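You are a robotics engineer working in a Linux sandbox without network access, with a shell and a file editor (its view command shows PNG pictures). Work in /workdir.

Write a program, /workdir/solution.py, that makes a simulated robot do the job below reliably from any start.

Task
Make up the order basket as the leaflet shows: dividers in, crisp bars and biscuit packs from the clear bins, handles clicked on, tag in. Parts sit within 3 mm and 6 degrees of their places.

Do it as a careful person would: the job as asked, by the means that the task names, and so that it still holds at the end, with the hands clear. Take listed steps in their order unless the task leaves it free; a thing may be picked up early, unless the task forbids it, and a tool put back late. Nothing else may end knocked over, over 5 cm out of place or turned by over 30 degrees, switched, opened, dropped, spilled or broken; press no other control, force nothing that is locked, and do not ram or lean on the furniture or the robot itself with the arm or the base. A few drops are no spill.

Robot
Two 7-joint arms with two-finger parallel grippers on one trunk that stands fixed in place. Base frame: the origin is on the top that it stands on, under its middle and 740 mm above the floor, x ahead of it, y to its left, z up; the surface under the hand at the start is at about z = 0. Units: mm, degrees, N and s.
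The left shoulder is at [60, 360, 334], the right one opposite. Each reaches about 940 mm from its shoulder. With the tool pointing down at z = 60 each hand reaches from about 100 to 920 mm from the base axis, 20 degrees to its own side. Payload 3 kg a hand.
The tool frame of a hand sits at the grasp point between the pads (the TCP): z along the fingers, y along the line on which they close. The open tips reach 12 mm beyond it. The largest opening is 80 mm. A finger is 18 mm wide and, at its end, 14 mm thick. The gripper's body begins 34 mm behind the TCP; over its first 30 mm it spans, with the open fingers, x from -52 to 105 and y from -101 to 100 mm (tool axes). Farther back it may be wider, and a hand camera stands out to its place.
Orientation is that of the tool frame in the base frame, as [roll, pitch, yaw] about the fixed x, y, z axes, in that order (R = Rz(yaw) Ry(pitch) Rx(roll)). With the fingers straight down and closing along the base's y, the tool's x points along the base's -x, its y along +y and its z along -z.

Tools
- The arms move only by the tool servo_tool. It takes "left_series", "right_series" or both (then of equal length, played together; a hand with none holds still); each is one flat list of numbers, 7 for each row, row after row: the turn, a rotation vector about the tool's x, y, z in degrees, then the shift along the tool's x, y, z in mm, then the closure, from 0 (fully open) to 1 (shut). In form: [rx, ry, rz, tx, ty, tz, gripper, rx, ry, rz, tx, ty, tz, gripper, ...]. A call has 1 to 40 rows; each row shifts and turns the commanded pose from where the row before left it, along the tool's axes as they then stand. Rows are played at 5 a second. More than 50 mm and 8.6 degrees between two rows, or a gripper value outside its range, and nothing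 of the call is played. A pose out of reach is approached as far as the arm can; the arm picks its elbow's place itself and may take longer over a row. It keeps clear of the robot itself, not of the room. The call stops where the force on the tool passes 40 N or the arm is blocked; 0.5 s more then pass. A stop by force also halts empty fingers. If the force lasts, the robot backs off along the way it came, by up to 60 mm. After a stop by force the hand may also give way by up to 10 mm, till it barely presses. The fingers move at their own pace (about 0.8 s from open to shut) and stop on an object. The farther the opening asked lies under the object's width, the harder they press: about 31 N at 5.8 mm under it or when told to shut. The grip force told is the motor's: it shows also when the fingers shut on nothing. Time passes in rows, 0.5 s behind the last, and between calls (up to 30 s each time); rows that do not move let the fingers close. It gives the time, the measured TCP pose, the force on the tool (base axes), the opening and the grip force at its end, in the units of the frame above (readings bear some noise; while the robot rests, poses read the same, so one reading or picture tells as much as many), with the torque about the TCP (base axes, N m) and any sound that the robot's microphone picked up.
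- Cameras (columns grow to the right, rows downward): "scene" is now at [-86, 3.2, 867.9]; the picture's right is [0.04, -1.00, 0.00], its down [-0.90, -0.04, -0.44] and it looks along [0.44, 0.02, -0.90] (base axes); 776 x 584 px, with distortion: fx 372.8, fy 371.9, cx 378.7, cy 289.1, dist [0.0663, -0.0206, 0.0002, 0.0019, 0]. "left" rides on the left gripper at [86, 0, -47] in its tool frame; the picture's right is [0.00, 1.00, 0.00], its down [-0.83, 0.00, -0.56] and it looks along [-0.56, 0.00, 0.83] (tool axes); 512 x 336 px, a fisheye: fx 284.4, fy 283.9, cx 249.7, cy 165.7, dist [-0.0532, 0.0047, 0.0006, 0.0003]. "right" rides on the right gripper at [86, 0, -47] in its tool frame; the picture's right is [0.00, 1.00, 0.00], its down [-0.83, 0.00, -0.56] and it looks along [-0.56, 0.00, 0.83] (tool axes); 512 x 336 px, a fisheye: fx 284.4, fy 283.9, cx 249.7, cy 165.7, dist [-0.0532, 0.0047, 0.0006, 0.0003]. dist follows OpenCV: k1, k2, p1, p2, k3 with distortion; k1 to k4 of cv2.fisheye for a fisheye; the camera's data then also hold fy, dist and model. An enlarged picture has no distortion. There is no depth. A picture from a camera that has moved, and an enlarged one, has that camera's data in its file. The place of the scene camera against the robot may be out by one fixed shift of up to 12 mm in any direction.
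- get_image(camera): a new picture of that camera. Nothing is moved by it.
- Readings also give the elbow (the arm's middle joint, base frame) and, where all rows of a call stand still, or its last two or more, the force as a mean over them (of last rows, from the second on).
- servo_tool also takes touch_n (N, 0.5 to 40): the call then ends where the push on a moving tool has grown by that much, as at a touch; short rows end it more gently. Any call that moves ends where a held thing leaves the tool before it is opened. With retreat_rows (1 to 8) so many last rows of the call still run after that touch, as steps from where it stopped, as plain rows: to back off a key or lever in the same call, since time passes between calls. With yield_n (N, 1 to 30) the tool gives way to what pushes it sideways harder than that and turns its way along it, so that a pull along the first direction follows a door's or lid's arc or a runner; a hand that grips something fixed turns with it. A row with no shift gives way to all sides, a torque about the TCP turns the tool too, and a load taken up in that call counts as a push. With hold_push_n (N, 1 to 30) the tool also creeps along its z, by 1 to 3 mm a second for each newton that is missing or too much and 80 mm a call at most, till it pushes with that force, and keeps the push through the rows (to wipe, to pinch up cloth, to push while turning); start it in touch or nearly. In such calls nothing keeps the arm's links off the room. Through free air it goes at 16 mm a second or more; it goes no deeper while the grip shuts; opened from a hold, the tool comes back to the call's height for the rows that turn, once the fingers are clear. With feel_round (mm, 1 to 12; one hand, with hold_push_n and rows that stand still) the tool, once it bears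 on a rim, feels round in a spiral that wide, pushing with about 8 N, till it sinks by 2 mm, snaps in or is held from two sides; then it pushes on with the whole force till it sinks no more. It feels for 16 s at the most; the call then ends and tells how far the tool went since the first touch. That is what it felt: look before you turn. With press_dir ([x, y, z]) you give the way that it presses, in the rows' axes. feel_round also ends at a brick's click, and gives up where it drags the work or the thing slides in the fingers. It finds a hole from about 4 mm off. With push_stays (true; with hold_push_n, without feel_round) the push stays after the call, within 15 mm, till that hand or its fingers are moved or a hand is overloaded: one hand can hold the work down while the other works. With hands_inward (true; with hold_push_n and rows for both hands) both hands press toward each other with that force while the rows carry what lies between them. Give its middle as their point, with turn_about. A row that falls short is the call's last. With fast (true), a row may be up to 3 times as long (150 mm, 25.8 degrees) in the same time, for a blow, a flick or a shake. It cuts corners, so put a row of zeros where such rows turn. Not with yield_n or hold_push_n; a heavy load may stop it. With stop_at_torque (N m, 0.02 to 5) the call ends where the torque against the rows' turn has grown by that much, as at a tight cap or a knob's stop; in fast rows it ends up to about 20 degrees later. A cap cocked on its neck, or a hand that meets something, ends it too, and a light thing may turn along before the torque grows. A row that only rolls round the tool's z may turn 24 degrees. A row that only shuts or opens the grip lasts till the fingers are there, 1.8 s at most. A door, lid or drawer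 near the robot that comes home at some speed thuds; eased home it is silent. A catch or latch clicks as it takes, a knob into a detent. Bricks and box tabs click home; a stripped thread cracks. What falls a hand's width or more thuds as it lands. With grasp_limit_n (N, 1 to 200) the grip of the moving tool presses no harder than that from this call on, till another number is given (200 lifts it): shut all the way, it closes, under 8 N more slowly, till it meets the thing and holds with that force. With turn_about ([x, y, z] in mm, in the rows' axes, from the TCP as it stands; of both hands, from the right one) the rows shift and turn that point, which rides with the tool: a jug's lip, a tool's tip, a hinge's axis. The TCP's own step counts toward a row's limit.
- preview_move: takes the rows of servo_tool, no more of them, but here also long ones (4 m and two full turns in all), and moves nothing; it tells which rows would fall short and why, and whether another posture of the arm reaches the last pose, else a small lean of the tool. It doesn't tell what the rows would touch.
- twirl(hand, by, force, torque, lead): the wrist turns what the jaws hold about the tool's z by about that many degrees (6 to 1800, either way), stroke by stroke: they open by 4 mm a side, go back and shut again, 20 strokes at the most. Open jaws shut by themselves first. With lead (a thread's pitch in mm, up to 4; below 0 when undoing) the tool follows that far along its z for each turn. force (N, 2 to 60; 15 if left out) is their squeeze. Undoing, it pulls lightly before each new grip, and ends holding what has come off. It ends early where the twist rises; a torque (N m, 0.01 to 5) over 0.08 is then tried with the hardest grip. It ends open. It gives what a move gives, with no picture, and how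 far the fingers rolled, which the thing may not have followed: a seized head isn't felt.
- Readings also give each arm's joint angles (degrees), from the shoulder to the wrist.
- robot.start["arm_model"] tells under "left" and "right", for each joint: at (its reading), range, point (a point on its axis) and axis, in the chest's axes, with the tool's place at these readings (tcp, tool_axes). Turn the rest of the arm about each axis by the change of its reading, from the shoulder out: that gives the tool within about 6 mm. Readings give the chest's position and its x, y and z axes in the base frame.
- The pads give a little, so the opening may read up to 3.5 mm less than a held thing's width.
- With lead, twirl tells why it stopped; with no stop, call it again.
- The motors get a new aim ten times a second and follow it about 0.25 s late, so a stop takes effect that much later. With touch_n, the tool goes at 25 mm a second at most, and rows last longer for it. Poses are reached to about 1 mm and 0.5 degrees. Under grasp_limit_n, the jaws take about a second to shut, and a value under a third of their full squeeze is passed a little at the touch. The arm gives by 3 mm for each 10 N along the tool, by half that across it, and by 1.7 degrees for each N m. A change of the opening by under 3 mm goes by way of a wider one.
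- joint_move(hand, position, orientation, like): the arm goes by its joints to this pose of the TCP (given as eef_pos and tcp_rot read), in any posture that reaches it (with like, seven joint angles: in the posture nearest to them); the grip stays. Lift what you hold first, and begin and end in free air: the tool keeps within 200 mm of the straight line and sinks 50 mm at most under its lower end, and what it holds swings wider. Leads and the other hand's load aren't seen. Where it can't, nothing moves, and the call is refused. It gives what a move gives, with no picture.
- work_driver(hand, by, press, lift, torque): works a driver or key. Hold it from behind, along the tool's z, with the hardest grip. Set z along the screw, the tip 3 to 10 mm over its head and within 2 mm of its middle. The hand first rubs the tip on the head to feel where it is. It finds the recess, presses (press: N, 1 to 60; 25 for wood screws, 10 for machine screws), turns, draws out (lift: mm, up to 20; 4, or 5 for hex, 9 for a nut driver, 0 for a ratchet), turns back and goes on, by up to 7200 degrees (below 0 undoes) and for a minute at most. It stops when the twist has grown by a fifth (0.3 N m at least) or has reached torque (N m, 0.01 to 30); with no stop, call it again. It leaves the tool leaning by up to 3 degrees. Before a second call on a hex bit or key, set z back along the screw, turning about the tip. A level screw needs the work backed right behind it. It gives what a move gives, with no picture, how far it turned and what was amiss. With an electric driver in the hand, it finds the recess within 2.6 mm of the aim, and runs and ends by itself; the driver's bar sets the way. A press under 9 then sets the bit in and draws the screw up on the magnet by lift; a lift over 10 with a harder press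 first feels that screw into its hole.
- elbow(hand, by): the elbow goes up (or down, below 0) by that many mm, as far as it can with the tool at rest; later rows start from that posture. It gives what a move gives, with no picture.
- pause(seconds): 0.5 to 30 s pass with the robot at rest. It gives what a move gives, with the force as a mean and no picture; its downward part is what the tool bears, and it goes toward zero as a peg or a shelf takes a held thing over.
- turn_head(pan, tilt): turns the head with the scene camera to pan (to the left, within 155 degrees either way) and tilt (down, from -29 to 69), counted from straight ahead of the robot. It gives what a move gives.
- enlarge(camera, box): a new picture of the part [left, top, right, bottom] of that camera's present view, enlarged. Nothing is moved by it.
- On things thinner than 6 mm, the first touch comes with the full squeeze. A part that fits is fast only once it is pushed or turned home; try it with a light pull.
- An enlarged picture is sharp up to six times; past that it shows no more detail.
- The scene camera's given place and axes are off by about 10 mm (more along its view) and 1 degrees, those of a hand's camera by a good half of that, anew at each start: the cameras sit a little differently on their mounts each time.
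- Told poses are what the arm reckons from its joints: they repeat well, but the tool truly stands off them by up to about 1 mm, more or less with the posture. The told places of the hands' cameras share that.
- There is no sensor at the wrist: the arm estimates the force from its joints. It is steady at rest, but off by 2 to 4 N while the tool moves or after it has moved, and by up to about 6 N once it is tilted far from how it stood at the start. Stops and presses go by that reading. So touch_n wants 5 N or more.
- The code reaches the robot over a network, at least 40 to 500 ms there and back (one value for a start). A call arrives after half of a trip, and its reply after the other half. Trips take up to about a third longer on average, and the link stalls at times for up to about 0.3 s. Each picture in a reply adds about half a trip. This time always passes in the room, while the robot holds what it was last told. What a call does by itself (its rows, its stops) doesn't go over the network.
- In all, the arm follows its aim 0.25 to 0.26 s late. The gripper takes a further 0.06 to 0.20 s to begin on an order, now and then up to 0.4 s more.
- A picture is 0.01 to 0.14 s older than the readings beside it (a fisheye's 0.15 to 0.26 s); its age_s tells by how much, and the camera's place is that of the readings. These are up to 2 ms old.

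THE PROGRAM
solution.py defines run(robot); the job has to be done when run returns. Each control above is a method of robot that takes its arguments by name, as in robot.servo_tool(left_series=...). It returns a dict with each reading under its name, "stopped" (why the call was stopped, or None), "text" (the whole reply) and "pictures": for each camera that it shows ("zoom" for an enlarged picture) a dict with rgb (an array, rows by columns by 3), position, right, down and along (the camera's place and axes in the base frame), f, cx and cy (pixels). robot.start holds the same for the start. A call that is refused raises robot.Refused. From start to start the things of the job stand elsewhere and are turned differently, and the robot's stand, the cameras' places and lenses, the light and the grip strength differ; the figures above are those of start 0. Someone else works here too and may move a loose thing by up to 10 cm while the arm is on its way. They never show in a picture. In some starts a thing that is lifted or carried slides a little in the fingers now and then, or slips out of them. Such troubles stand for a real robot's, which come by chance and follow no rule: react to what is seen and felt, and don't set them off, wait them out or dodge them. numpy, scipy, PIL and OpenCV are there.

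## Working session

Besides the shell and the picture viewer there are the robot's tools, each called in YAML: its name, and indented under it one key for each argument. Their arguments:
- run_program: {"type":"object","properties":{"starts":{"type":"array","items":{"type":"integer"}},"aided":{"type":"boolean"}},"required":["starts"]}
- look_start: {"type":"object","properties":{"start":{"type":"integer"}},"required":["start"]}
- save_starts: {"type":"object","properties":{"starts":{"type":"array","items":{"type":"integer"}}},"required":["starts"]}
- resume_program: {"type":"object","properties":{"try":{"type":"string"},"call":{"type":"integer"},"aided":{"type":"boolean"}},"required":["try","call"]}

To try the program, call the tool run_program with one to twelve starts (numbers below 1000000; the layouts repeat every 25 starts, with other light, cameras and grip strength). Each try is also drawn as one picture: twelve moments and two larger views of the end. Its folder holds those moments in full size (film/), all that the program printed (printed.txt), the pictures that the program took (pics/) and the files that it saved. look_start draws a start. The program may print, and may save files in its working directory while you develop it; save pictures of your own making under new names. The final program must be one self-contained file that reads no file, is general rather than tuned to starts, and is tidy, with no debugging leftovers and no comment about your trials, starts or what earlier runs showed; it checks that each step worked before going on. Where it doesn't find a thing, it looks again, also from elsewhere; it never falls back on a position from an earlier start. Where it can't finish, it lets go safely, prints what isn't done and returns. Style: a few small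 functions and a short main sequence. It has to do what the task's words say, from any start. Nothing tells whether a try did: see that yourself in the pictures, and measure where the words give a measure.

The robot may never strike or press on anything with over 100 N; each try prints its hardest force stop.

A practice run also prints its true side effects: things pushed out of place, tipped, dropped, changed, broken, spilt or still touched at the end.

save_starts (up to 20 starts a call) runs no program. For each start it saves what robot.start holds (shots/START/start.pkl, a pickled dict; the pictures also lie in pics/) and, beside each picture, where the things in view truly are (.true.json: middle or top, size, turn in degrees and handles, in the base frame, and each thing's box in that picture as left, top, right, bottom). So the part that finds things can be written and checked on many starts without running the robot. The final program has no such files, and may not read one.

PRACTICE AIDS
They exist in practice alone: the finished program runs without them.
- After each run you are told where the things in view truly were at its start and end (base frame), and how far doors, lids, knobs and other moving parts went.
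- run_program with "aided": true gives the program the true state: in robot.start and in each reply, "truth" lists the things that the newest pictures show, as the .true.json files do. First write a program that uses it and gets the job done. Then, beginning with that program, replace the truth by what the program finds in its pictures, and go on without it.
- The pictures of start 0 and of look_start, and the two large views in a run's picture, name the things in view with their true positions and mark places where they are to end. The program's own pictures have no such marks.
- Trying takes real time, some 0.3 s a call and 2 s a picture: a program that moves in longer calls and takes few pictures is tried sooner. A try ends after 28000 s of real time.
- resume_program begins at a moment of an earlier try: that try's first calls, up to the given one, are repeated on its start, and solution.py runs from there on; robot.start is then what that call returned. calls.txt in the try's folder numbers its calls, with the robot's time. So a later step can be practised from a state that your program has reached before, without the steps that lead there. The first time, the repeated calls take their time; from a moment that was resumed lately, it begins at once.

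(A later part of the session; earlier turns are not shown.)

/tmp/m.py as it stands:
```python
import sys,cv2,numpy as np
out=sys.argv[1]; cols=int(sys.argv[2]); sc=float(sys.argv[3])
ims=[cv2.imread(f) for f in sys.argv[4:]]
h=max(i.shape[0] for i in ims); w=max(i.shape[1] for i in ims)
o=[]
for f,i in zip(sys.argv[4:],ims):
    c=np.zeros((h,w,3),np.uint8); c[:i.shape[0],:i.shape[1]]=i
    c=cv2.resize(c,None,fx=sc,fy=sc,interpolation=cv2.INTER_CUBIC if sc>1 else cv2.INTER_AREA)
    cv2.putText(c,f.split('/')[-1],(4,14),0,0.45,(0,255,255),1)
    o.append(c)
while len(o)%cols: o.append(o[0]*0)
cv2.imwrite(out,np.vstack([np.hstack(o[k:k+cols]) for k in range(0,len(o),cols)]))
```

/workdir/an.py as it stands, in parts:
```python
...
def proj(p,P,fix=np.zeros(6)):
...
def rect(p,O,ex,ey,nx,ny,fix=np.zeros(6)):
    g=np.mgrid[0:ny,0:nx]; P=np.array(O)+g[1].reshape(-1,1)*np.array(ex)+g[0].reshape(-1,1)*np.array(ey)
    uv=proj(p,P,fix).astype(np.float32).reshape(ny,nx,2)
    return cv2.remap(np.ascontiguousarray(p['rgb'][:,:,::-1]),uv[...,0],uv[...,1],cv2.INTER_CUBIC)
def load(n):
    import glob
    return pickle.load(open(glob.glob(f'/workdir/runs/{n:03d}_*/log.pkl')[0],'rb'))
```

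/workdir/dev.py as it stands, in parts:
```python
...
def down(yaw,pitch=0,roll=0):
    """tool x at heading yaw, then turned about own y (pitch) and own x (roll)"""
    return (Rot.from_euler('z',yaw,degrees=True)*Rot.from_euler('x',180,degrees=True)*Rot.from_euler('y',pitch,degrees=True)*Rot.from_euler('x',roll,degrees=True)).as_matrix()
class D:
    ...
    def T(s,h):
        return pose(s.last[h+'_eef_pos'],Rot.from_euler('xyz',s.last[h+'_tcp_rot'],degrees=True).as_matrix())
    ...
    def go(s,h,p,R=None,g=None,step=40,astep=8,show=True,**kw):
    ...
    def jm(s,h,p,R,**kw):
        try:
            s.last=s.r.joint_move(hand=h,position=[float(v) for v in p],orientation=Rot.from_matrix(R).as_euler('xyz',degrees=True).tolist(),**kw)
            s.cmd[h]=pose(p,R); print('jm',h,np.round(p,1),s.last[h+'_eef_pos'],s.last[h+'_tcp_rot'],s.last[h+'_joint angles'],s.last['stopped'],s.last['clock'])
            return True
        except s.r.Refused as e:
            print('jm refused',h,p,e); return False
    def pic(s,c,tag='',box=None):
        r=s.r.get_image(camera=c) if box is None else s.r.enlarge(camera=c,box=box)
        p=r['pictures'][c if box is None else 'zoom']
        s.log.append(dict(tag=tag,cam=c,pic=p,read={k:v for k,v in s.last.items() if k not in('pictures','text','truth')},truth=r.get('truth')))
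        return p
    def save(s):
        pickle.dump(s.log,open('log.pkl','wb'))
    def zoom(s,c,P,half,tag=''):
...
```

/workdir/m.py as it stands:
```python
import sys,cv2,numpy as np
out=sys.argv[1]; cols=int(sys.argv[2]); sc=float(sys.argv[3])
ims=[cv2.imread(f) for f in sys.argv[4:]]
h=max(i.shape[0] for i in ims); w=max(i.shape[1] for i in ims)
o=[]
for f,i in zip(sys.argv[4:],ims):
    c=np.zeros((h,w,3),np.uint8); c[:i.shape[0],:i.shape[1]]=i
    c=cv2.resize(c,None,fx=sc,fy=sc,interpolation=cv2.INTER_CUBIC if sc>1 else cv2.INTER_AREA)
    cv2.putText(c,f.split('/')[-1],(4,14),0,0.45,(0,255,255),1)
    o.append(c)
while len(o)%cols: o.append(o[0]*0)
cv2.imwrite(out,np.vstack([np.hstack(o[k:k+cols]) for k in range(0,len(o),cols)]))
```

```bash
cd /workdir; d=$(ls -d runs/* | tail -1); sed 's/ q \[[^]]*\]//' $d/printed.txt | cut -c1-220; ls $d/pics | grep png | tr '\n' ' '
```

```text
go right [505. -71.  68.] err [-0.2 -0.5  0.2] [-0.1  0.1 -0.2] F [0.6, -1.1, 1.2] op 32.0 None 8.9
grip 3.5 31.0 [1.0, -0.9, 0.7] 10.2
go right [318.3 -10.2 134. ] err [ 0.  -0.3  0.1] [ 0.  -0.2  0.1] F [1.5, -1.1, -2.7] op 3.5 None 16.6
go right [318.3 -10.2  61. ] err [ 0.2 -0.4  3.2] [-0.1 -0.1  0.1] F [0.0, 0.6, 3.8] op 3.5 None 21.2
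[]
grip 23.8 0.0 [0.7, 0.5, -1.5] 22.8
go right [468. 196.  68.] err [-0.3  0.   1. ] [ 0.  -0.1 -0. ] F [-0.5, -1.0, -0.7] op 31.6 None 30.0
grip 3.5 30.9 [-0.2, -1.2, -0.6] 31.2
go right [314.5 147.8 134. ] err [-0.7 -0.4  0.6] [-0.1 -0.   0. ] F [1.3, 0.4, -0.5] op 3.5 None 37.7
go right [314.5 147.8  61. ] err [ 0.6 -0.5  3.5] [-0.1 -0.   0. ] F [-1.3, -0.5, 4.8] op 3.5 None 42.2
[]
grip 23.8 0.0 [-1.0, 0.4, 0.8] 43.7
   TRUE small order basket [ 0.9  0.4 39. ] -89.0 0
   TRUE basket divider [-78.1   1.3  42. ] -179.0 0
   TRUE basket divider [79.9  0.5 42. ] -179.0 0
go left [336. 382.  30.] err [  0.3   0.  112.2] [0. 0. 0.] F [-2.2, 0.0, 1.0] op 46.0 None 53.3
grip 0.0 24.3 [-2.2, 0.1, 0.9] 54.7
go left [317.7  12.6  94. ] err [  0.5   0.2 112.4] [0.  0.  0.2] F [-1.7, -0.1, 0.8] op 0.0 None 64.0
grip 37.8 0.1 [-1.9, -0.2, 0.6] 65.4
[]
go left [303. 439.  30.] err [-1.000e-01  5.000e-01  1.715e+02] [-0.  -0.   0.3] F [-2.2, -1.6, -0.1] op 46.0 None 72.4
grip 0.0 21.9 [-2.0, -1.5, -0.3] 73.7
go left [283.1 124.3  74. ] err [  0.6   0.2 171.4] [ 0.  -0.1  0.1] F [-1.8, 0.3, 1.2] op 0.0 None 81.1
grip 37.8 0.1 [-1.9, 0.1, 1.2] 82.5
[]
go left [334. 496.  30.] err [  0.    0.7 171.5] [-0.2 -0.1 -0. ] F [-2.1, -1.9, 0.9] op 46.0 None 89.6
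grip 0.0 23.7 [-2.4, -1.6, 0.7] 93.0
go left [316.8  50.1  48. ] err [  0.6   0.8 171.4] [ 0.1 -0.2  0.1] F [-1.5, -1.1, -0.2] op 0.0 None 101.7
grip 37.8 0.1 [-1.5, -1.1, -0.1] 103.0
[]
go right [ 309. -261.   31.] err [-1.000e-01 -7.000e-01  1.453e+02] [-0.  -0.   0.1] F [0.3, -2.4, -0.8] op 67.5 None 112.4
grip 0.0 24.5 [0.3, -2.5, -0.7] 113.8
go right [347.4 195.6  80. ] err [  0.3  -0.5 145.6] [-0.   0.2  0.1] F [-1.4, -1.8, -1.9] op 0.0 None 122.8
grip 56.6 0.0 [-1.3, -1.8, -2.1] 124.6
[]
go right [ 619. -248.   27.] err [  0.3   0.2 145.7] [-0.1  0.   0.3] F [0.3, 1.1, 0.0] op 68.2 None 133.1
grip 0.0 13.3 [0.2, 0.5, -0.6] 138.9
go right [353.4 -56.4  80. ] err [ -0.4  -0.8 145.9] [-0.1 -0.2  0.1] F [-0.5, 0.2, -1.7] op 0.0 None 146.5
grip 56.6 0.1 [-0.4, 0.7, -1.5] 148.1
[]
go right [ 450. -267.   93.] err [  0.5  -0.3 146.2] [0.1 0.2 0.3] F [0.5, -0.2, -2.2] op 32.4 None 159.3
grip 0.0 21.2 [0.6, -0.1, -2.8] 160.5
go right [317.7  12.8 173. ] err [ -0.7  -0.9 145.7] [ 0.1 -0.2  0.3] F [0.2, -0.7, -1.4] op 0.0 None 165.9
go right [317.7  12.8 148. ] err [ -0.2  -1.7 146.2] [ 0.1 -0.2  0.3] F [0.9, -1.2, -1.4] op 0.0 None 168.1
[]
push 15 [317.7, 11.2, 264.2] [1.8, 0.2, -0.8] []
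push 30 [317.3, 11.4, 233.5] [1.3, -0.1, -0.7] []
go right [317.3  11.4 237.5] err [-0.1 -0.4  0.2] [0. 0. 0.] F [0.8, 0.0, -2.6] op 0.0 None 172.7
pull []
grip 24.2 0.1 [0.9, 0.0, -2.4] 173.9
go right [487.  63.  52.] err [-0.6 -0.6 -0.4] [-0.4  0.4 -0.1] F [0.8, 1.6, -2.2] op 32.0 None 180.9
grip 3.5 30.7 [0.8, 1.6, -2.2] 182.1
go right [397.4  70.7 132. ] err [-0.9 -0.4  0.6] [-0.   0.3 -0.1] F [0.5, -0.5, 0.2] op 3.5 None 186.7
go right [397.4  70.7 107. ] err [-0.6 -0.   2.2] [-0.1  0.3 -0.1] F [0.9, -2.8, 0.4] op 3.5 stopped in row 7 (right hand): the force on the tool changed by as much as was asked; the commanded pose now lies on the row's 
["stopped in row 7 (right hand): the force on the tool changed by as much as was asked; the commanded pose now lies on the row's line, as far along as the tool got"]
push 15 [397.3, 71.0, 109.0] [-1.3, -7.5, 15.2] []
push 30 [400.0, 71.1, 108.7] [-0.1, -10.1, 30.5] []
go right [400.   71.1 112.7] err [ 0.8  0.8 -3.9] [ 0.3 -0.2 -0.1] F [0.8, -1.8, 1.8] op 3.5 stopped in row 2 (right hand): the force on the tool changed by as much as was asked; the commanded pose now lies on the row's 
pull ["stopped in row 2 (right hand): the force on the tool changed by as much as was asked; the commanded pose now lies on the row's line, as far along as the tool got"]
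grip 23.8 0.0 [1.2, -1.4, -0.7] 194.4
   TRUE small order basket [-1.   3.4 39. ] -89.0 0
   TRUE basket divider [-79.    3.3  42. ] -179.0 0
   TRUE basket divider [79.   2.5 42. ] -179.0 0
   TRUE pick-up tag [-1.  86.4 92. ] -89.0 6
000_left.png 000_right.png 000_scene.png 006_right.png 013_right.png 021_right.png 028_right.png 035_scene.png 038_left.png 047_left.png 050_left.png 055_left.png 063_left.png 065_left.png 070_left.png 080_left.png 082_left.png 086_scene.png 089_right.png 098_right.png 100_right.png 105_right.png 114_right.png 116_right.png 119_scene.png 122_right.png 129_right.png 139_right.png 146_right.png 155_scene.png 156_scene.png 157_zoom.png 159_left.png 161_left.png 
```

```bash
cd /workdir; sed -n 12,14p runs/008_start0/printed.txt | cut -c1-200; cat > e4.py <<'E'
def extra(r):
    return [l for l in r['text'].split('\n') if not l.startswith(('left_','right_','chest','head','clock')) and 'joints allow' not in l]
def run(robot):
    d=D(robot)
    r=d.go('left',[381,500,330],down(180)); print(extra(r))
    r=d.go('left',[336,382,210],down(182)); print(extra(r))
    print(robot.preview_move(left_series=[0,0,0,0,0,20,0]*9)['text'])
    r=d.go('left',[336,382,100]); print(extra(r))
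    r=d.go('left',[336,382,45]); print(extra(r))
    d.cmd['left']=d.T('left'); r=d.go('left',[450,382,300],down(180)); print(extra(r))
    for P in ([336,382,45],[290,382,45],[250,382,45],[220,382,45]):
      for hd in (180,135,90,45,0,270):
        for pitch in (0,):
            if d.jm('left',P,down(hd,pitch)): d.jm('left',[450,382,300],down(180),like=[0,-20,0,140,0,55,0])
    d.save()
E
sed -i 's/\[336,382,45\],\[290,382,45\],\[250,382,45\],\[220,382,45\]/[336,382,130],[280,382,130],[220,382,130]/' e4.py; cat dev.py e4.py > solution.py
```

```text
grip 23.8 0.0 [-1.0, 0.4, 0.8] 43.7
   TRUE small order basket [ 0.9  0.4 39. ] -89.0 0
   TRUE basket divider [-78.1   1.3  42. ] -179.0 0
```

run_program:
  starts: [0]

```text
start 0: the program ran to its end; ended at 131 s after 39 calls; force stops 0; side effects: none; picture: runs/009_start0/film.png
truly, at the start (base frame, mm): small order basket middle [317.0, 69.0, 39.0], turned -89.0 degrees; basket divider middle [468.0, 196.0, 46.0], turned -82.0 degrees; basket divider middle [505.0, -71.0, 46.0], turned -82.0 degrees; pick-up tag middle [487.0, 63.0, 34.0], turned -82.0 degrees; crisp bar middle [334.0, 496.0, 18.0], turned -87.0 degrees; crisp bar middle [335.0, 439.0, 18.0], turned -90.0 degrees; crisp bar middle [336.0, 382.0, 18.0], turned -88.0 degrees; crisp bar middle [132.0, 185.0, 14.0], turned 161.0 degrees; milk biscuit pack middle [93.0, 8.0, 15.0], turned 176.0 degrees; milk biscuit pack middle [309.0, -261.0, 19.0], turned -92.0 degrees; peach biscuit pack middle [218.0, -345.0, 19.0], turned -92.0 degrees; peach biscuit pack middle [619.0, -248.0, 15.0], turned -60.0 degrees; clip-on handle middle [465.0, 430.0, 53.0], turned 4.0 degrees; clip-on handle middle [450.0, -267.0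, 53.0], turned -4.0 degrees; low crisp bar bin middle [335.0, 410.0, 18.0], turned -89.0 degrees; leaflet middle [660.0, 51.0, 133.0], turned -89.0 degrees
truly, at the end (base frame, mm): small order basket middle [317.0, 69.0, 39.0], turned -89.0 degrees; basket divider middle [468.0, 196.0, 46.0], turned -82.0 degrees; basket divider middle [505.0, -71.0, 46.0], turned -82.0 degrees; pick-up tag middle [487.0, 63.0, 34.0], turned -82.0 degrees; crisp bar middle [334.0, 496.0, 18.0], turned -87.0 degrees; crisp bar middle [335.0, 439.0, 18.0], turned -90.0 degrees; crisp bar middle [336.0, 382.0, 18.0], turned -88.0 degrees; crisp bar middle [132.0, 185.0, 14.0], turned 161.0 degrees; milk biscuit pack middle [93.0, 8.0, 15.0], turned 176.0 degrees; milk biscuit pack middle [309.0, -261.0, 19.0], turned -92.0 degrees; peach biscuit pack middle [218.0, -345.0, 19.0], turned -92.0 degrees; peach biscuit pack middle [619.0, -248.0, 15.0], turned -60.0 degrees; clip-on handle middle [467.0, 428.0, 53.0], turned 4.0 degrees; clip-on handle middle [450.0, -267.0, 53.0], turned -4.0 degrees; leaflet middle [660.0, 51.0, 133.0], turned -89.0 degrees; left handle holder middle [465.0, 430.0, 10.0], turned -86.0 degrees
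eft [450 382 300] [450.3, 382.2, 300.3] [179.9, -0.1, 179.9] [-4.1, -25.4, 0.9, 149.6, 0.4, 55.9, -3.6] None 50.8
jm left [280 382 130] [280.3, 382.0, 130.5] [180.0, 0.0, 179.9] [-95.1, 22.7, 103.7, 162.1, 134.7, -31.8, -129.6] None 54.8
jm left [450 382 300] [450.3, 382.6, 299.9] [-179.9, 0.0, 179.8] [-3.9, -25.4, 0.6, 149.6, 0.4, 55.7, -3.9] None 58.7
jm left [280 382 130] [279.7, 381.9, 129.9] [179.9, 0.0, 134.9] [-95.7, 21.2, 104.0, 161.8, 136.5, -30.9, -176.7] None 63.6
jm left [450 382 300] [450.2, 381.7, 300.3] [179.9, 0.0, 179.8] [-4.1, -25.5, 1.0, 149.7, 0.3, 55.7, -3.6] None 68.5
jm left [280 382 130] [279.9, 381.8, 130.0] [179.9, 0.2, 90.1] [-92.3, -14.5, 75.6, 159.8, -147.8, -27.5, 43.7] None 72.8
jm left [450 382 300] [450.3, 381.7, 300.0] [179.9, 0.2, 179.9] [-4.0, -25.5, 0.8, 149.7, 0.3, 55.6, -3.5] None 77.2
jm left [280 382 130] [279.4, 381.8, 129.7] [-179.7, -0.1, 45.3] [-94.1, 23.8, 103.4, 162.6, 132.7, -32.7, 98.1] None 81.1
jm left [450 382 300] [449.6, 382.3, 299.6] [-179.9, -0.1, -180.0] [-4.0, -25.4, 0.7, 149.7, 0.5, 55.9, -3.7] None 85.0
jm left [280 382 130] [279.6, 381.9, 130.2] [179.9, 0.2, 0.2] [82.1, -16.0, -76.4, 160.0, 145.9, -28.3, 37.2] None 89.2
jm left [450 382 300] [449.9, 381.8, 299.9] [-179.9, 0.1, 179.8] [-3.3, -25.5, 0.1, 149.8, 0.2, 55.6, -3.6] None 93.5
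jm left [280 382 130] [280.2, 382.2, 129.6] [179.9, -0.1, -89.9] [83.8, -18.8, -76.9, 160.8, 140.8, -29.6, -46.8] None 97.6
jm left [450 382 300] [449.9, 382.6, 299.8] [-179.9, -0.2, 179.9] [-3.9, -25.3, 0.6, 149.5, 0.4, 56.0, -3.7] None 101.7
jm refused left [220, 382, 130] it found no way there; nothing moved
jm left [220 382 130] [219.5, 381.8, 129.7] [179.9, -0.2, 135.0] [-141.6, 14.0, 143.9, 169.0, 158.9, -23.9, -202.4] None 107.3
jm left [450 382 300] [450.5, 382.2, 299.8] [-179.9, 0.1, 179.8] [-3.9, -25.5, 0.6, 149.7, 0.5, 55.6, -3.9] None 112.8
jm refused left [220, 382, 130] it found no way there; nothing moved
jm left [220 382 130] [219.7, 381.6, 129.4] [179.9, -0.1, 45.0] [36.3, -13.7, -34.8, 168.8, 160.2, -23.6, 65.6] None 117.4
jm left [450 382 300] [449.7, 382.5, 300.4] [-179.9, 0.2, 179.8] [-3.7, -25.6, 0.3, 149.8, 0.3, 55.6, -3.7] None 122.0
jm left [220 382 130] [219.8, 382.1, 129.9] [-180.0, -0.2, 0.0] [32.9, -13.3, -32.2, 168.7, 161.9, -23.4, 17.9] None 126.6
jm left [450 382 300] [449.6, 382.4, 299.8] [-179.9, 0.3, 179.9] [-2.8, -25.6, -0.5, 149.9, -0.1, 55.4, -3.3] None 131.2
jm refused left [220, 382, 130] it found no way there; nothing moved
```

```bash
cd /workdir; d=$(ls -d runs/* | tail -1); grep -v '450 382 300' $d/printed.txt | cut -c1-330 | head -30; cd runs/008_start0/pics; python3 /tmp/m.py /workdir/v/a.png 2 1 159_left.png 161_left.png 013_right.png 146_right.png
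```

```text
go left [381 500 330] err [-0.5  0.  -0.5] [-0.2  0.   0. ] q [-13.9, -36.1, -9.1, 152.8, -5.8, 63.1, -18.6] F [-1.0, -1.9, -1.2] op 80.0 None 1.4
[]
go left [336 382 210] err [-0.2  0.   0.2] [ 0.  -0.1 -0.1] q [-30.0, -45.3, 33.0, 173.8, 30.1, 50.6, -23.8] F [-0.9, -0.8, 0.5] op 80.0 None 3.6
[]
every row is in reach
go left [336 382 100] err [ 0.2  0.8 -0.1] [-0.  -0.  -0.1] q [-60.7, -25.3, 76.0, 172.7, 62.4, 28.0, -43.7] F [-1.6, -0.5, -0.2] op 80.0 None 5.0
[]
go left [336 382  45] err [-0.3 -0.4 -0.2] [ 0.1  0.  -0.1] q [-112.7, -16.3, 129.4, 166.9, 78.6, 12.8, -58.6] F [-1.9, -0.1, 0.3] op 80.0 None 6.4
[]
[]
jm left [336 382 130] [335.4, 382.4, 130.3] [179.9, 0.1, -180.0] [-53.9, -38.9, 69.2, 173.4, 62.1, 41.5, -44.7] None 10.3
jm left [336 382 130] [335.7, 381.6, 129.8] [180.0, 0.1, 135.1] [-59.1, -48.6, 76.4, 172.2, 70.3, 50.8, -94.3] None 16.0
jm left [336 382 130] [336.3, 381.8, 129.9] [179.8, 0.1, 90.3] [-54.0, -38.3, 69.0, 173.3, 62.0, 41.1, -134.3] None 22.8
jm left [336 382 130] [336.4, 382.0, 130.0] [179.9, -0.2, 45.3] [-52.7, -36.9, 67.5, 173.5, 60.3, 39.5, -178.2] None 31.6
jm left [336 382 130] [335.6, 382.2, 130.0] [-179.9, -0.2, -0.2] [66.1, 20.1, -81.8, 150.7, -140.7, -32.3, -50.0] None 40.6
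jm left [336 382 130] [336.4, 382.2, 129.9] [-179.8, -0.1, -90.1] [-62.2, -59.2, 81.2, 171.5, 76.6, 60.8, 37.2] None 47.7
jm left [280 382 130] [280.3, 382.0, 130.5] [180.0, 0.0, 179.9] [-95.1, 22.7, 103.7, 162.1, 134.7, -31.8, -129.6] None 54.8
jm left [280 382 130] [279.7, 381.9, 129.9] [179.9, 0.0, 134.9] [-95.7, 21.2, 104.0, 161.8, 136.5, -30.9, -176.7] None 63.6
jm left [280 382 130] [279.9, 381.8, 130.0] [179.9, 0.2, 90.1] [-92.3, -14.5, 75.6, 159.8, -147.8, -27.5, 43.7] None 72.8
jm left [280 382 130] [279.4, 381.8, 129.7] [-179.7, -0.1, 45.3] [-94.1, 23.8, 103.4, 162.6, 132.7, -32.7, 98.1] None 81.1
jm left [280 382 130] [279.6, 381.9, 130.2] [179.9, 0.2, 0.2] [82.1, -16.0, -76.4, 160.0, 145.9, -28.3, 37.2] None 89.2
jm left [280 382 130] [280.2, 382.2, 129.6] [179.9, -0.1, -89.9] [83.8, -18.8, -76.9, 160.8, 140.8, -29.6, -46.8] None 97.6
jm refused left [220, 382, 130] it found no way there; nothing moved
jm left [220 382 130] [219.5, 381.8, 129.7] [179.9, -0.2, 135.0] [-141.6, 14.0, 143.9, 169.0, 158.9, -23.9, -202.4] None 107.3
jm refused left [220, 382, 130] it found no way there; nothing moved
jm left [220 382 130] [219.7, 381.6, 129.4] [179.9, -0.1, 45.0] [36.3, -13.7, -34.8, 168.8, 160.2, -23.6, 65.6] None 117.4
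jm left [220 382 130] [219.8, 382.1, 129.9] [-180.0, -0.2, 0.0] [32.9, -13.3, -32.2, 168.7, 161.9, -23.4, 17.9] None 126.6
jm refused left [220, 382, 130] it found no way there; nothing moved
```

View /workdir/v/a.png

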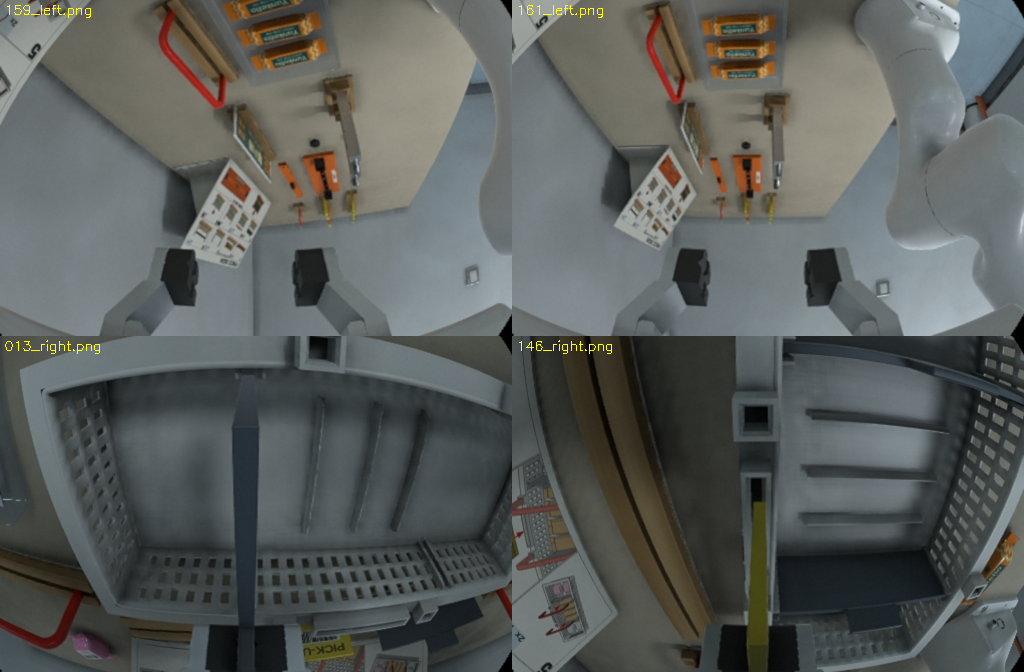

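```bash
cd /workdir; python3 - <<'E'
from an import *
for l in load(8):
    c=l['cam']
    if c!='scene': print(l['tag'],c,l['read'][c+'_eef_pos'],l['read'][c+'_joint angles'],l['read']['stopped'],[k for k in l['read'] if 'short' in k or 'reach' in k])
E
sed -n 25,36p runs/008_start0/calls.txt
```

```text
div above right [505.1, -70.9, 138.0] [23.7, 15.1, 9.1, 131.2, -4.3, 34.1, -61.8] None []
div hover right [318.3, -10.5, 134.1] [29.2, 3.2, 23.9, 150.0, -3.1, 27.0, 54.3] None []
div above right [467.7, 196.0, 139.2] [33.4, 40.2, 24.2, 93.0, -20.1, 51.2, -32.7] None []
div hover right [313.8, 147.4, 134.6] [47.4, 20.9, 16.0, 123.5, -9.6, 36.8, 68.7] None []
bar above left [336.4, 382.4, 143.2] [41.3, -40.4, -63.9, 173.6, -57.6, 43.5, 34.9] None ['left hand out of reach, approached as far as the arm can']
bar hover left [318.2, 12.8, 206.4] [71.3, -8.4, -18.3, 148.7, -4.1, 39.3, 58.0] None []
bar dropped left [318.3, 12.8, 206.6] [71.3, -8.4, -18.3, 148.7, -4.1, 39.3, 58.0] None []
bar above left [303.1, 439.5, 212.2] [28.1, -70.8, -58.0, 173.6, -56.3, 74.3, 22.8] None []
bar hover left [283.7, 124.5, 245.4] [61.5, -34.9, -16.5, 164.6, -12.4, 49.8, 57.4] None []
bar dropped left [283.6, 124.5, 245.4] [61.5, -34.9, -16.5, 164.6, -12.4, 49.8, 57.4] None []
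bar above left [333.8, 496.4, 272.3] [34.0, -72.0, -56.8, 160.4, -53.1, 83.3, 20.6] None []
bar hover left [317.4, 50.9, 219.4] [67.3, -15.5, -17.7, 153.4, -7.3, 41.6, 57.2] None []
bar dropped left [317.3, 51.0, 219.3] [67.3, -15.5, -17.7, 153.4, -7.4, 41.6, 57.2] None []
milk above right [308.8, -261.3, 177.4] [67.7, -58.3, -62.8, 173.8, -59.6, 61.3, 63.3] None ['right hand out of reach, approached as far as the arm can']
milk hover right [347.7, 195.1, 225.6] [81.3, 20.9, -20.3, 108.1, 9.2, 52.7, -34.9] None []
milk dropped right [347.7, 195.0, 225.7] [81.3, 20.8, -20.3, 108.2, 9.1, 52.7, -34.9] None []
peach above right [619.1, -247.7, 242.6] [49.8, 12.6, -39.7, 119.8, 10.1, 51.1, -25.9] None []
peach hover right [353.0, -57.2, 225.9] [71.0, -13.6, -25.6, 149.7, -8.9, 42.8, -38.9] None []
peach dropped right [353.0, -57.3, 226.0] [71.0, -13.6, -25.6, 149.8, -8.9, 42.8, -38.9] None []
handle above right [450.3, -267.9, 309.3] [64.0, -35.6, -47.3, 145.6, -28.4, 63.5, -50.0] None []
handle hover right [317.0, 11.9, 318.7] [64.9, -15.8, -9.1, 137.8, -3.0, 57.7, 56.1] None []
tag above right [486.2, 62.5, 122.0] [51.6, 26.2, -6.9, 116.0, 4.9, 38.5, -56.3] None []
tag hover right [396.5, 70.3, 132.6] [58.4, 17.7, -6.3, 128.0, 3.8, 34.6, -42.1] None []
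mast left [329.9, 280.0, 370.4] [31.5, -49.0, 3.6, 156.7, -26.7, 80.9, 110.1] None []
mast left [299.7, 199.9, 421.4] [7.8, -43.5, 31.1, 139.7, -5.5, 94.6, 118.8] None []
25 43.7 s servo_tool
26 45.1 s servo_tool
27 48.9 s servo_tool
28 49.0 s get_image
29 51.2 s servo_tool
30 52.3 s servo_tool
31 52.4 s get_image
32 53.3 s servo_tool
33 54.7 s servo_tool
34 56.9 s servo_tool
35 60.2 s servo_tool
36 62.2 s servo_tool
```

```bash
cd /workdir; cat > e5.py <<'E'
def run(robot):
    d=D(robot)
    d.jm('left',[450,330,330],down(180))
    d.jm('right',[450,-150,300],down(0),like=[25,0,0,130,0,50,-150])
    d.go('right',[330,-100,200],down(-20,-20)); d.pic('right','mast')
    d.go('right',[300,50,200],down(0,-20)); d.pic('right','mast')
    d.go('right',[300,130,300],down(0,10)); d.pic('right','mast')
    d.jm('right',[480,-60,300],down(270),like=[35,0,0,130,0,50,-50])
    d.go('right',[480,-40,280],down(270,-56))
    d.go('left',[480,300,250],down(90)); d.pic('right','hand')
    d.go('left',[480,300,250],down(180),g=0.5); d.pic('right','hand')
    d.jm('right',[350,-450,300],down(180),like=[0,0,0,130,0,50,0])
    d.jm('left',[430,600,330],down(180),like=[-30,0,0,130,0,50,-30])
    d.go('left',[400,600,300],down(230,20)); d.pic('left','posts')
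    d.go('left',[400,450,230],down(270,-10)); d.pic('left','posts')
    d.go('left',[400,450,230],down(180,34),g=0); d.pic('left','bars')
    d.go('left',[400,440,130],down(180,34)); d.pic('left','bars'); d.zoom('left',[335,439,30],140,'bar')
    d.go('left',[430,440,130],down(150,0)); d.pic('left','bars')
    d.go('right',[360,-261,250],down(180,34)); d.go('right',[355,-261,110],down(180,34)); d.pic('right','milk'); d.zoom('right',[309,-261,30],110,'milk')
    d.go('right',[355,-261,250]); d.go('right',[500,-248,200],down(180,0)); d.go('right',[600,-280,120],down(210,-10)); d.pic('right','peach')
    d.save()
E
cat dev.py e5.py > solution.py
```

```text
(no output)
```

run_program:
  starts: [0]

```text
start 0: the program ran to its end; ended at 50 s after 35 calls; force stops 0; side effects: none; picture: runs/010_start0/film.png
truly, at the start (base frame, mm): small order basket middle [317.0, 69.0, 39.0], turned -89.0 degrees; basket divider middle [468.0, 196.0, 46.0], turned -82.0 degrees; basket divider middle [505.0, -71.0, 46.0], turned -82.0 degrees; pick-up tag middle [487.0, 63.0, 34.0], turned -82.0 degrees; crisp bar middle [334.0, 496.0, 18.0], turned -87.0 degrees; crisp bar middle [335.0, 439.0, 18.0], turned -90.0 degrees; crisp bar middle [336.0, 382.0, 18.0], turned -88.0 degrees; crisp bar middle [132.0, 185.0, 14.0], turned 161.0 degrees; milk biscuit pack middle [93.0, 8.0, 15.0], turned 176.0 degrees; milk biscuit pack middle [309.0, -261.0, 19.0], turned -92.0 degrees; peach biscuit pack middle [218.0, -345.0, 19.0], turned -92.0 degrees; peach biscuit pack middle [619.0, -248.0, 15.0], turned -60.0 degrees; clip-on handle middle [465.0, 430.0, 53.0], turned 4.0 degrees; clip-on handle middle [450.0, -267.0, 53.0], turned -4.0 degrees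; low crisp bar bin middle [335.0, 410.0, 18.0], turned -89.0 degrees; leaflet middle [660.0, 51.0, 133.0], turned -89.0 degrees
truly, at the end (base frame, mm): small order basket middle [317.0, 69.0, 39.0], turned -89.0 degrees; basket divider middle [468.0, 196.0, 46.0], turned -82.0 degrees; basket divider middle [505.0, -71.0, 46.0], turned -82.0 degrees; pick-up tag middle [487.0, 63.0, 34.0], turned -82.0 degrees; crisp bar middle [334.0, 496.0, 18.0], turned -87.0 degrees; crisp bar middle [335.0, 439.0, 18.0], turned -90.0 degrees; crisp bar middle [336.0, 382.0, 18.0], turned -88.0 degrees; crisp bar middle [132.0, 185.0, 14.0], turned 161.0 degrees; milk biscuit pack middle [93.0, 8.0, 15.0], turned 176.0 degrees; milk biscuit pack middle [309.0, -261.0, 19.0], turned -92.0 degrees; peach biscuit pack middle [218.0, -345.0, 19.0], turned -92.0 degrees; peach biscuit pack middle [619.0, -248.0, 15.0], turned -60.0 degrees; clip-on handle middle [465.0, 430.0, 53.0], turned 4.0 degrees; clip-on handle middle [450.0, -267.0, 53.0], turned -4.0 degrees; left handle holder middle [465.0, 430.0, 10.0], turned -86.0 degrees; low crisp bar bin middle [335.0, 410.0, 18.0], turned -89.0 degrees
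  0.1 -0.1] q [41.8, 5.0, 12.8, 132.3, 18.4, 56.1, -137.3] F [-0.3, -0.2, -2.8] op 80.0 None 10.3
go right [300 130 300] err [ 0.3 -0.8 -0.5] [ 0.   0.2 -0.3] q [47.8, -0.3, 18.3, 125.1, -11.3, 51.8, -106.9] F [-0.2, -0.3, -1.0] op 80.0 None 12.6
jm right [480 -60 300] [479.4, -59.3, 300.4] [-179.9, 0.1, -89.8] [31.2, -3.5, 4.4, 127.6, 0.4, 55.7, -54.8] None 15.6
go right [480 -40 280] err [-0.5  0.4 -0.1] [ 0.2  0.1 -0.3] q [33.7, -3.7, -6.6, 139.6, 80.9, 48.0, -123.9] F [2.4, -1.7, -2.7] op 80.0 None 17.8
go left [480 300 250] err [ 0.1  0.3 -0.9] [ 0.   0.1 -0.3] q [12.8, -14.5, -4.8, 147.9, -1.6, 46.6, -81.0] F [-2.2, -0.3, -0.6] op 80.0 None 20.8
go left [480 300 250] err [ 0.2  0.3 -0.8] [ 0.  -0.1  0.1] q [2.1, -14.6, 6.1, 148.0, 2.1, 46.4, 6.7] F [-1.1, -1.0, 0.4] op 40.2 None 24.0
jm right [ 350 -450  300] [349.8, -450.1, 299.5] [179.9, 0.1, 179.8] [-19.6, -44.3, 2.2, 162.9, 2.0, 61.4, -18.7] None 27.4
jm left [430 600 330] [429.7, 600.8, 329.6] [-180.0, 0.1, 179.9] [-33.6, -18.1, 0.5, 138.6, 0.3, 59.5, -33.4] None 29.4
go left [400 600 300] err [ 0.   0.6 -0.1] [-0.2  0.1  0.2] q [-38.9, -8.6, 1.6, 130.8, 4.8, 77.6, 11.0] F [-0.4, -0.2, 0.2] op 40.2 None 31.5
go left [400 450 230] err [ 0.2  0.2 -0.6] [ 0.2 -0.1  0.1] q [-37.2, -29.8, 28.6, 163.2, 5.7, 41.5, 74.3] F [-2.3, -0.4, 0.3] op 40.2 None 33.6
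go left [400 450 230] err [ 0.1 -0.1 -0.4] [-0.2  0.2 -0.1] q [-25.7, -4.6, 14.2, 138.2, -5.5, 80.0, -9.5] F [-1.6, 0.1, -1.5] op 80.0 None 37.0
go left [400 440 130] err [-0.2 -0.1 -0.1] [-0.1  0.3  0.1] q [-24.6, 7.6, 13.9, 141.6, -8.2, 65.2, -4.5] F [-1.5, -0.6, -1.1] op 80.0 None 38.4
go left [430 440 130] err [0.  0.2 0.1] [-0.2  0.1  0. ] q [-23.9, -4.1, 12.2, 160.1, 2.6, 24.1, -44.2] F [-2.1, -0.7, -0.3] op 80.0 None 40.6
go right [ 360 -261  250] err [-0.4  0.4 -0.2] [-0.1 -0.1  0.1] q [-8.0, -13.9, 21.3, 143.9, 11.3, 82.8, 6.4] F [0.4, -1.6, -1.5] op 80.0 None 42.5
go right [ 355 -261  110] err [-0.3  0.8  0. ] [-0.  -0.  -0.1] q [-7.6, 5.4, 21.9, 149.5, 7.3, 58.7, 9.2] F [-0.5, -0.2, -0.9] op 80.0 None 43.9
go right [ 355 -261  250] err [0.4 0.5 0.2] [-0.  -0.2 -0. ] q [-7.0, -14.6, 20.4, 144.6, 11.4, 82.8, 6.5] F [-0.2, 1.1, -1.6] op 80.0 None 46.4
go right [ 500 -248  200] err [0.5 0.4 0.4] [ 0.1  0.1 -0.1] q [-8.0, -4.1, 22.5, 144.9, 2.7, 39.0, 12.4] F [0.0, -0.4, -1.2] op 80.0 None 48.2
go right [ 600 -280  120] err [ 0.1 -0.1 -0.6] [-0.  -0.   0.3] q [-15.9, 19.1, 22.4, 134.5, -9.0, 18.9, -17.2] F [-1.4, -0.6, -1.7] op 80.0 None 49.8
```

```bash
cd /workdir; d=$(ls -d runs/* | tail -1); rm v/a.png; cd $d/pics; ls *.png | tr '\n' ' '; python3 /tmp/m.py /workdir/v/a.png 3 1 $(ls *_right.png *_left.png | grep -v ^000 | sort)
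```

```text
000_left.png 000_right.png 000_scene.png 005_right.png 007_right.png 010_right.png 015_right.png 018_right.png 023_left.png 025_left.png 028_left.png 030_left.png 031_zoom.png 033_left.png 037_right.png 038_zoom.png 043_right.png 
```

View /workdir/v/a.png

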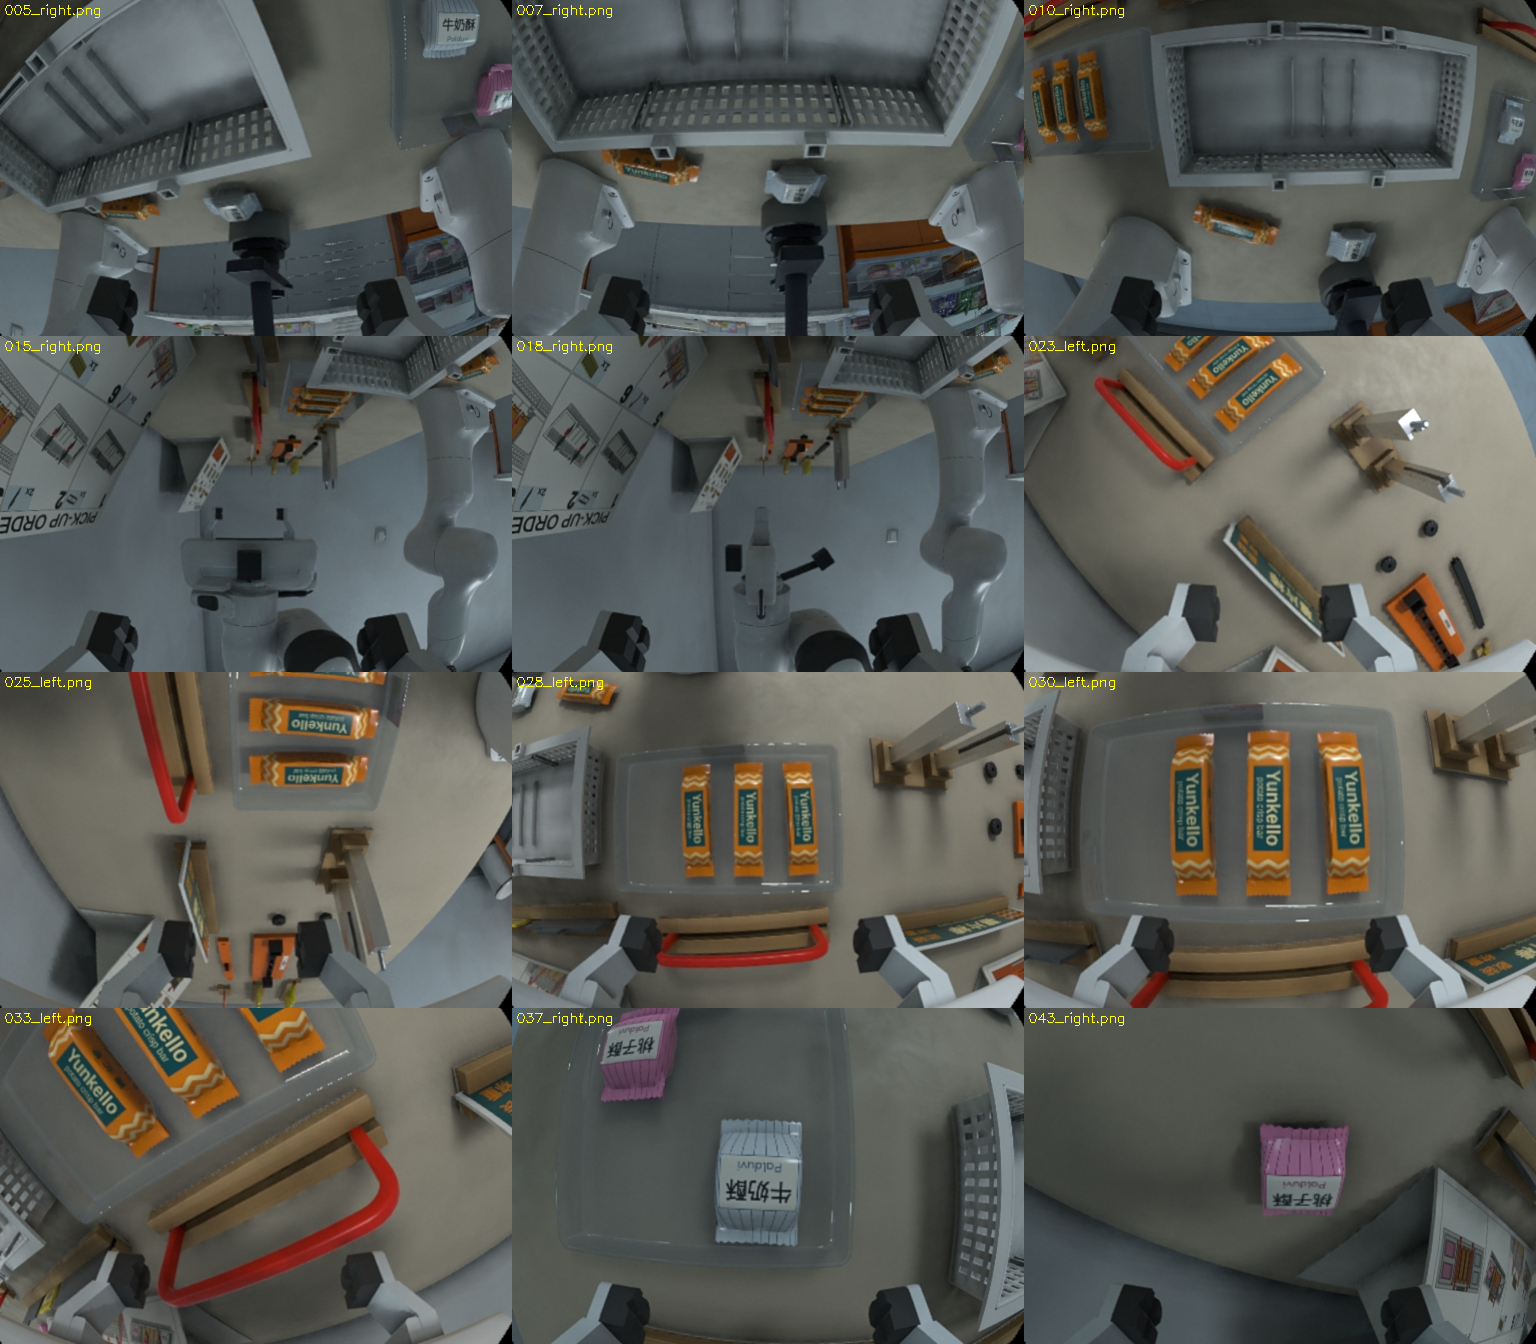

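```bash
cd /workdir; cat > t3.py <<'E'
from an import *
L=load(10); fix=np.array([1.31,-5.1,13,.5,0,-.35])
H=[l for l in L if l['tag']=='hand']
def grid(o,x0,y0,S,step=20):
    o=np.clip(o*1.6,0,255).astype(np.uint8)
    for u in range(-200,201,step):
        X=int((u-x0)*S); cv2.line(o,(X,0),(X,o.shape[0]),(0,0,255) if u==0 else (0,160,255)) if 0 else cv2.line(o,(X,0),(X,8),(0,0,255)); cv2.putText(o,str(u),(X+1,18),0,.33,(0,0,255))
        Y=int((u-y0)*S); cv2.line(o,(0,Y),(8,Y),(0,0,255)); cv2.putText(o,str(u),(9,Y+3),0,.33,(0,0,255))
    return o
S=3
a=rect(H[0]['pic'],[480-120,300,250-30],[1/S,0,0],[0,0,1/S],240*S,200*S,fix)
b=rect(H[1]['pic'],[480+120,300,250-30],[-1/S,0,0],[0,0,1/S],240*S,200*S,fix)
top=np.hstack([grid(a,-120,-30,S),grid(b,-120,-30,S)])
S=8
m=[l for l in L if l['tag']=='milk'][1]; c=rect(m['pic'],[309-45,-261-30,34],[1/S,0,0],[0,1/S,0],90*S,60*S,fix)
z=[l for l in L if l['tag']=='bar'][0]; S2=5; d=rect(z['pic'],[335-72,439-48,32],[1/S2,0,0],[0,1/S2,0],144*S2,96*S2,[0,0,-10,0,0,0])
cv2.imwrite('v/a.png',np.vstack([top,np.hstack([grid(c,-45,-30,S,10),grid(d//3*2,-72,-48,S2,10)])]))
M=[l for l in L if l['tag']=='mast']
for name,o in {'bracket tip R':{0:(279,270),1:(310,257)},'bracket tip L':{0:(227,263),1:(265,257)},'foot R':{0:(291,222),1:(315,210),2:(353,275)},'foot L':{0:(230,226),1:(249,210),2:(294,283)},'pole':{0:(263,335),1:(284,335)},'base plate R':{0:(436,168),1:(432,182)}}.items():
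    r=least_squares(lambda P:np.concatenate([proj(M[i]['pic'],P,fix)[0]-u for i,u in o.items()]),[0,0,70]); print(name,r.x.round(0),r.fun.round(1))
E
rm v/a.png; python3 t3.py
```

```text
bracket tip R [ 18. -35.  92.] [-0.4 -2.7  0.2  2.5]
bracket tip L [56. 30. 94.] [ 0.4  3.5 -0.1 -3. ]
foot R [ 10. -54.  13.] [-1.3 -2.1  2.3  1.7 -1.6  0.9]
foot L [-1. 51.  5.] [ 1.4  0.9 -0.7  0.6 -0.5 -2. ]
pole [-15.   1. 194.] [ 0.   0.9 -0.  -0.8]
base plate R [ -41. -339.  -60.] [-1.  -3.1  0.4  3.6]
```

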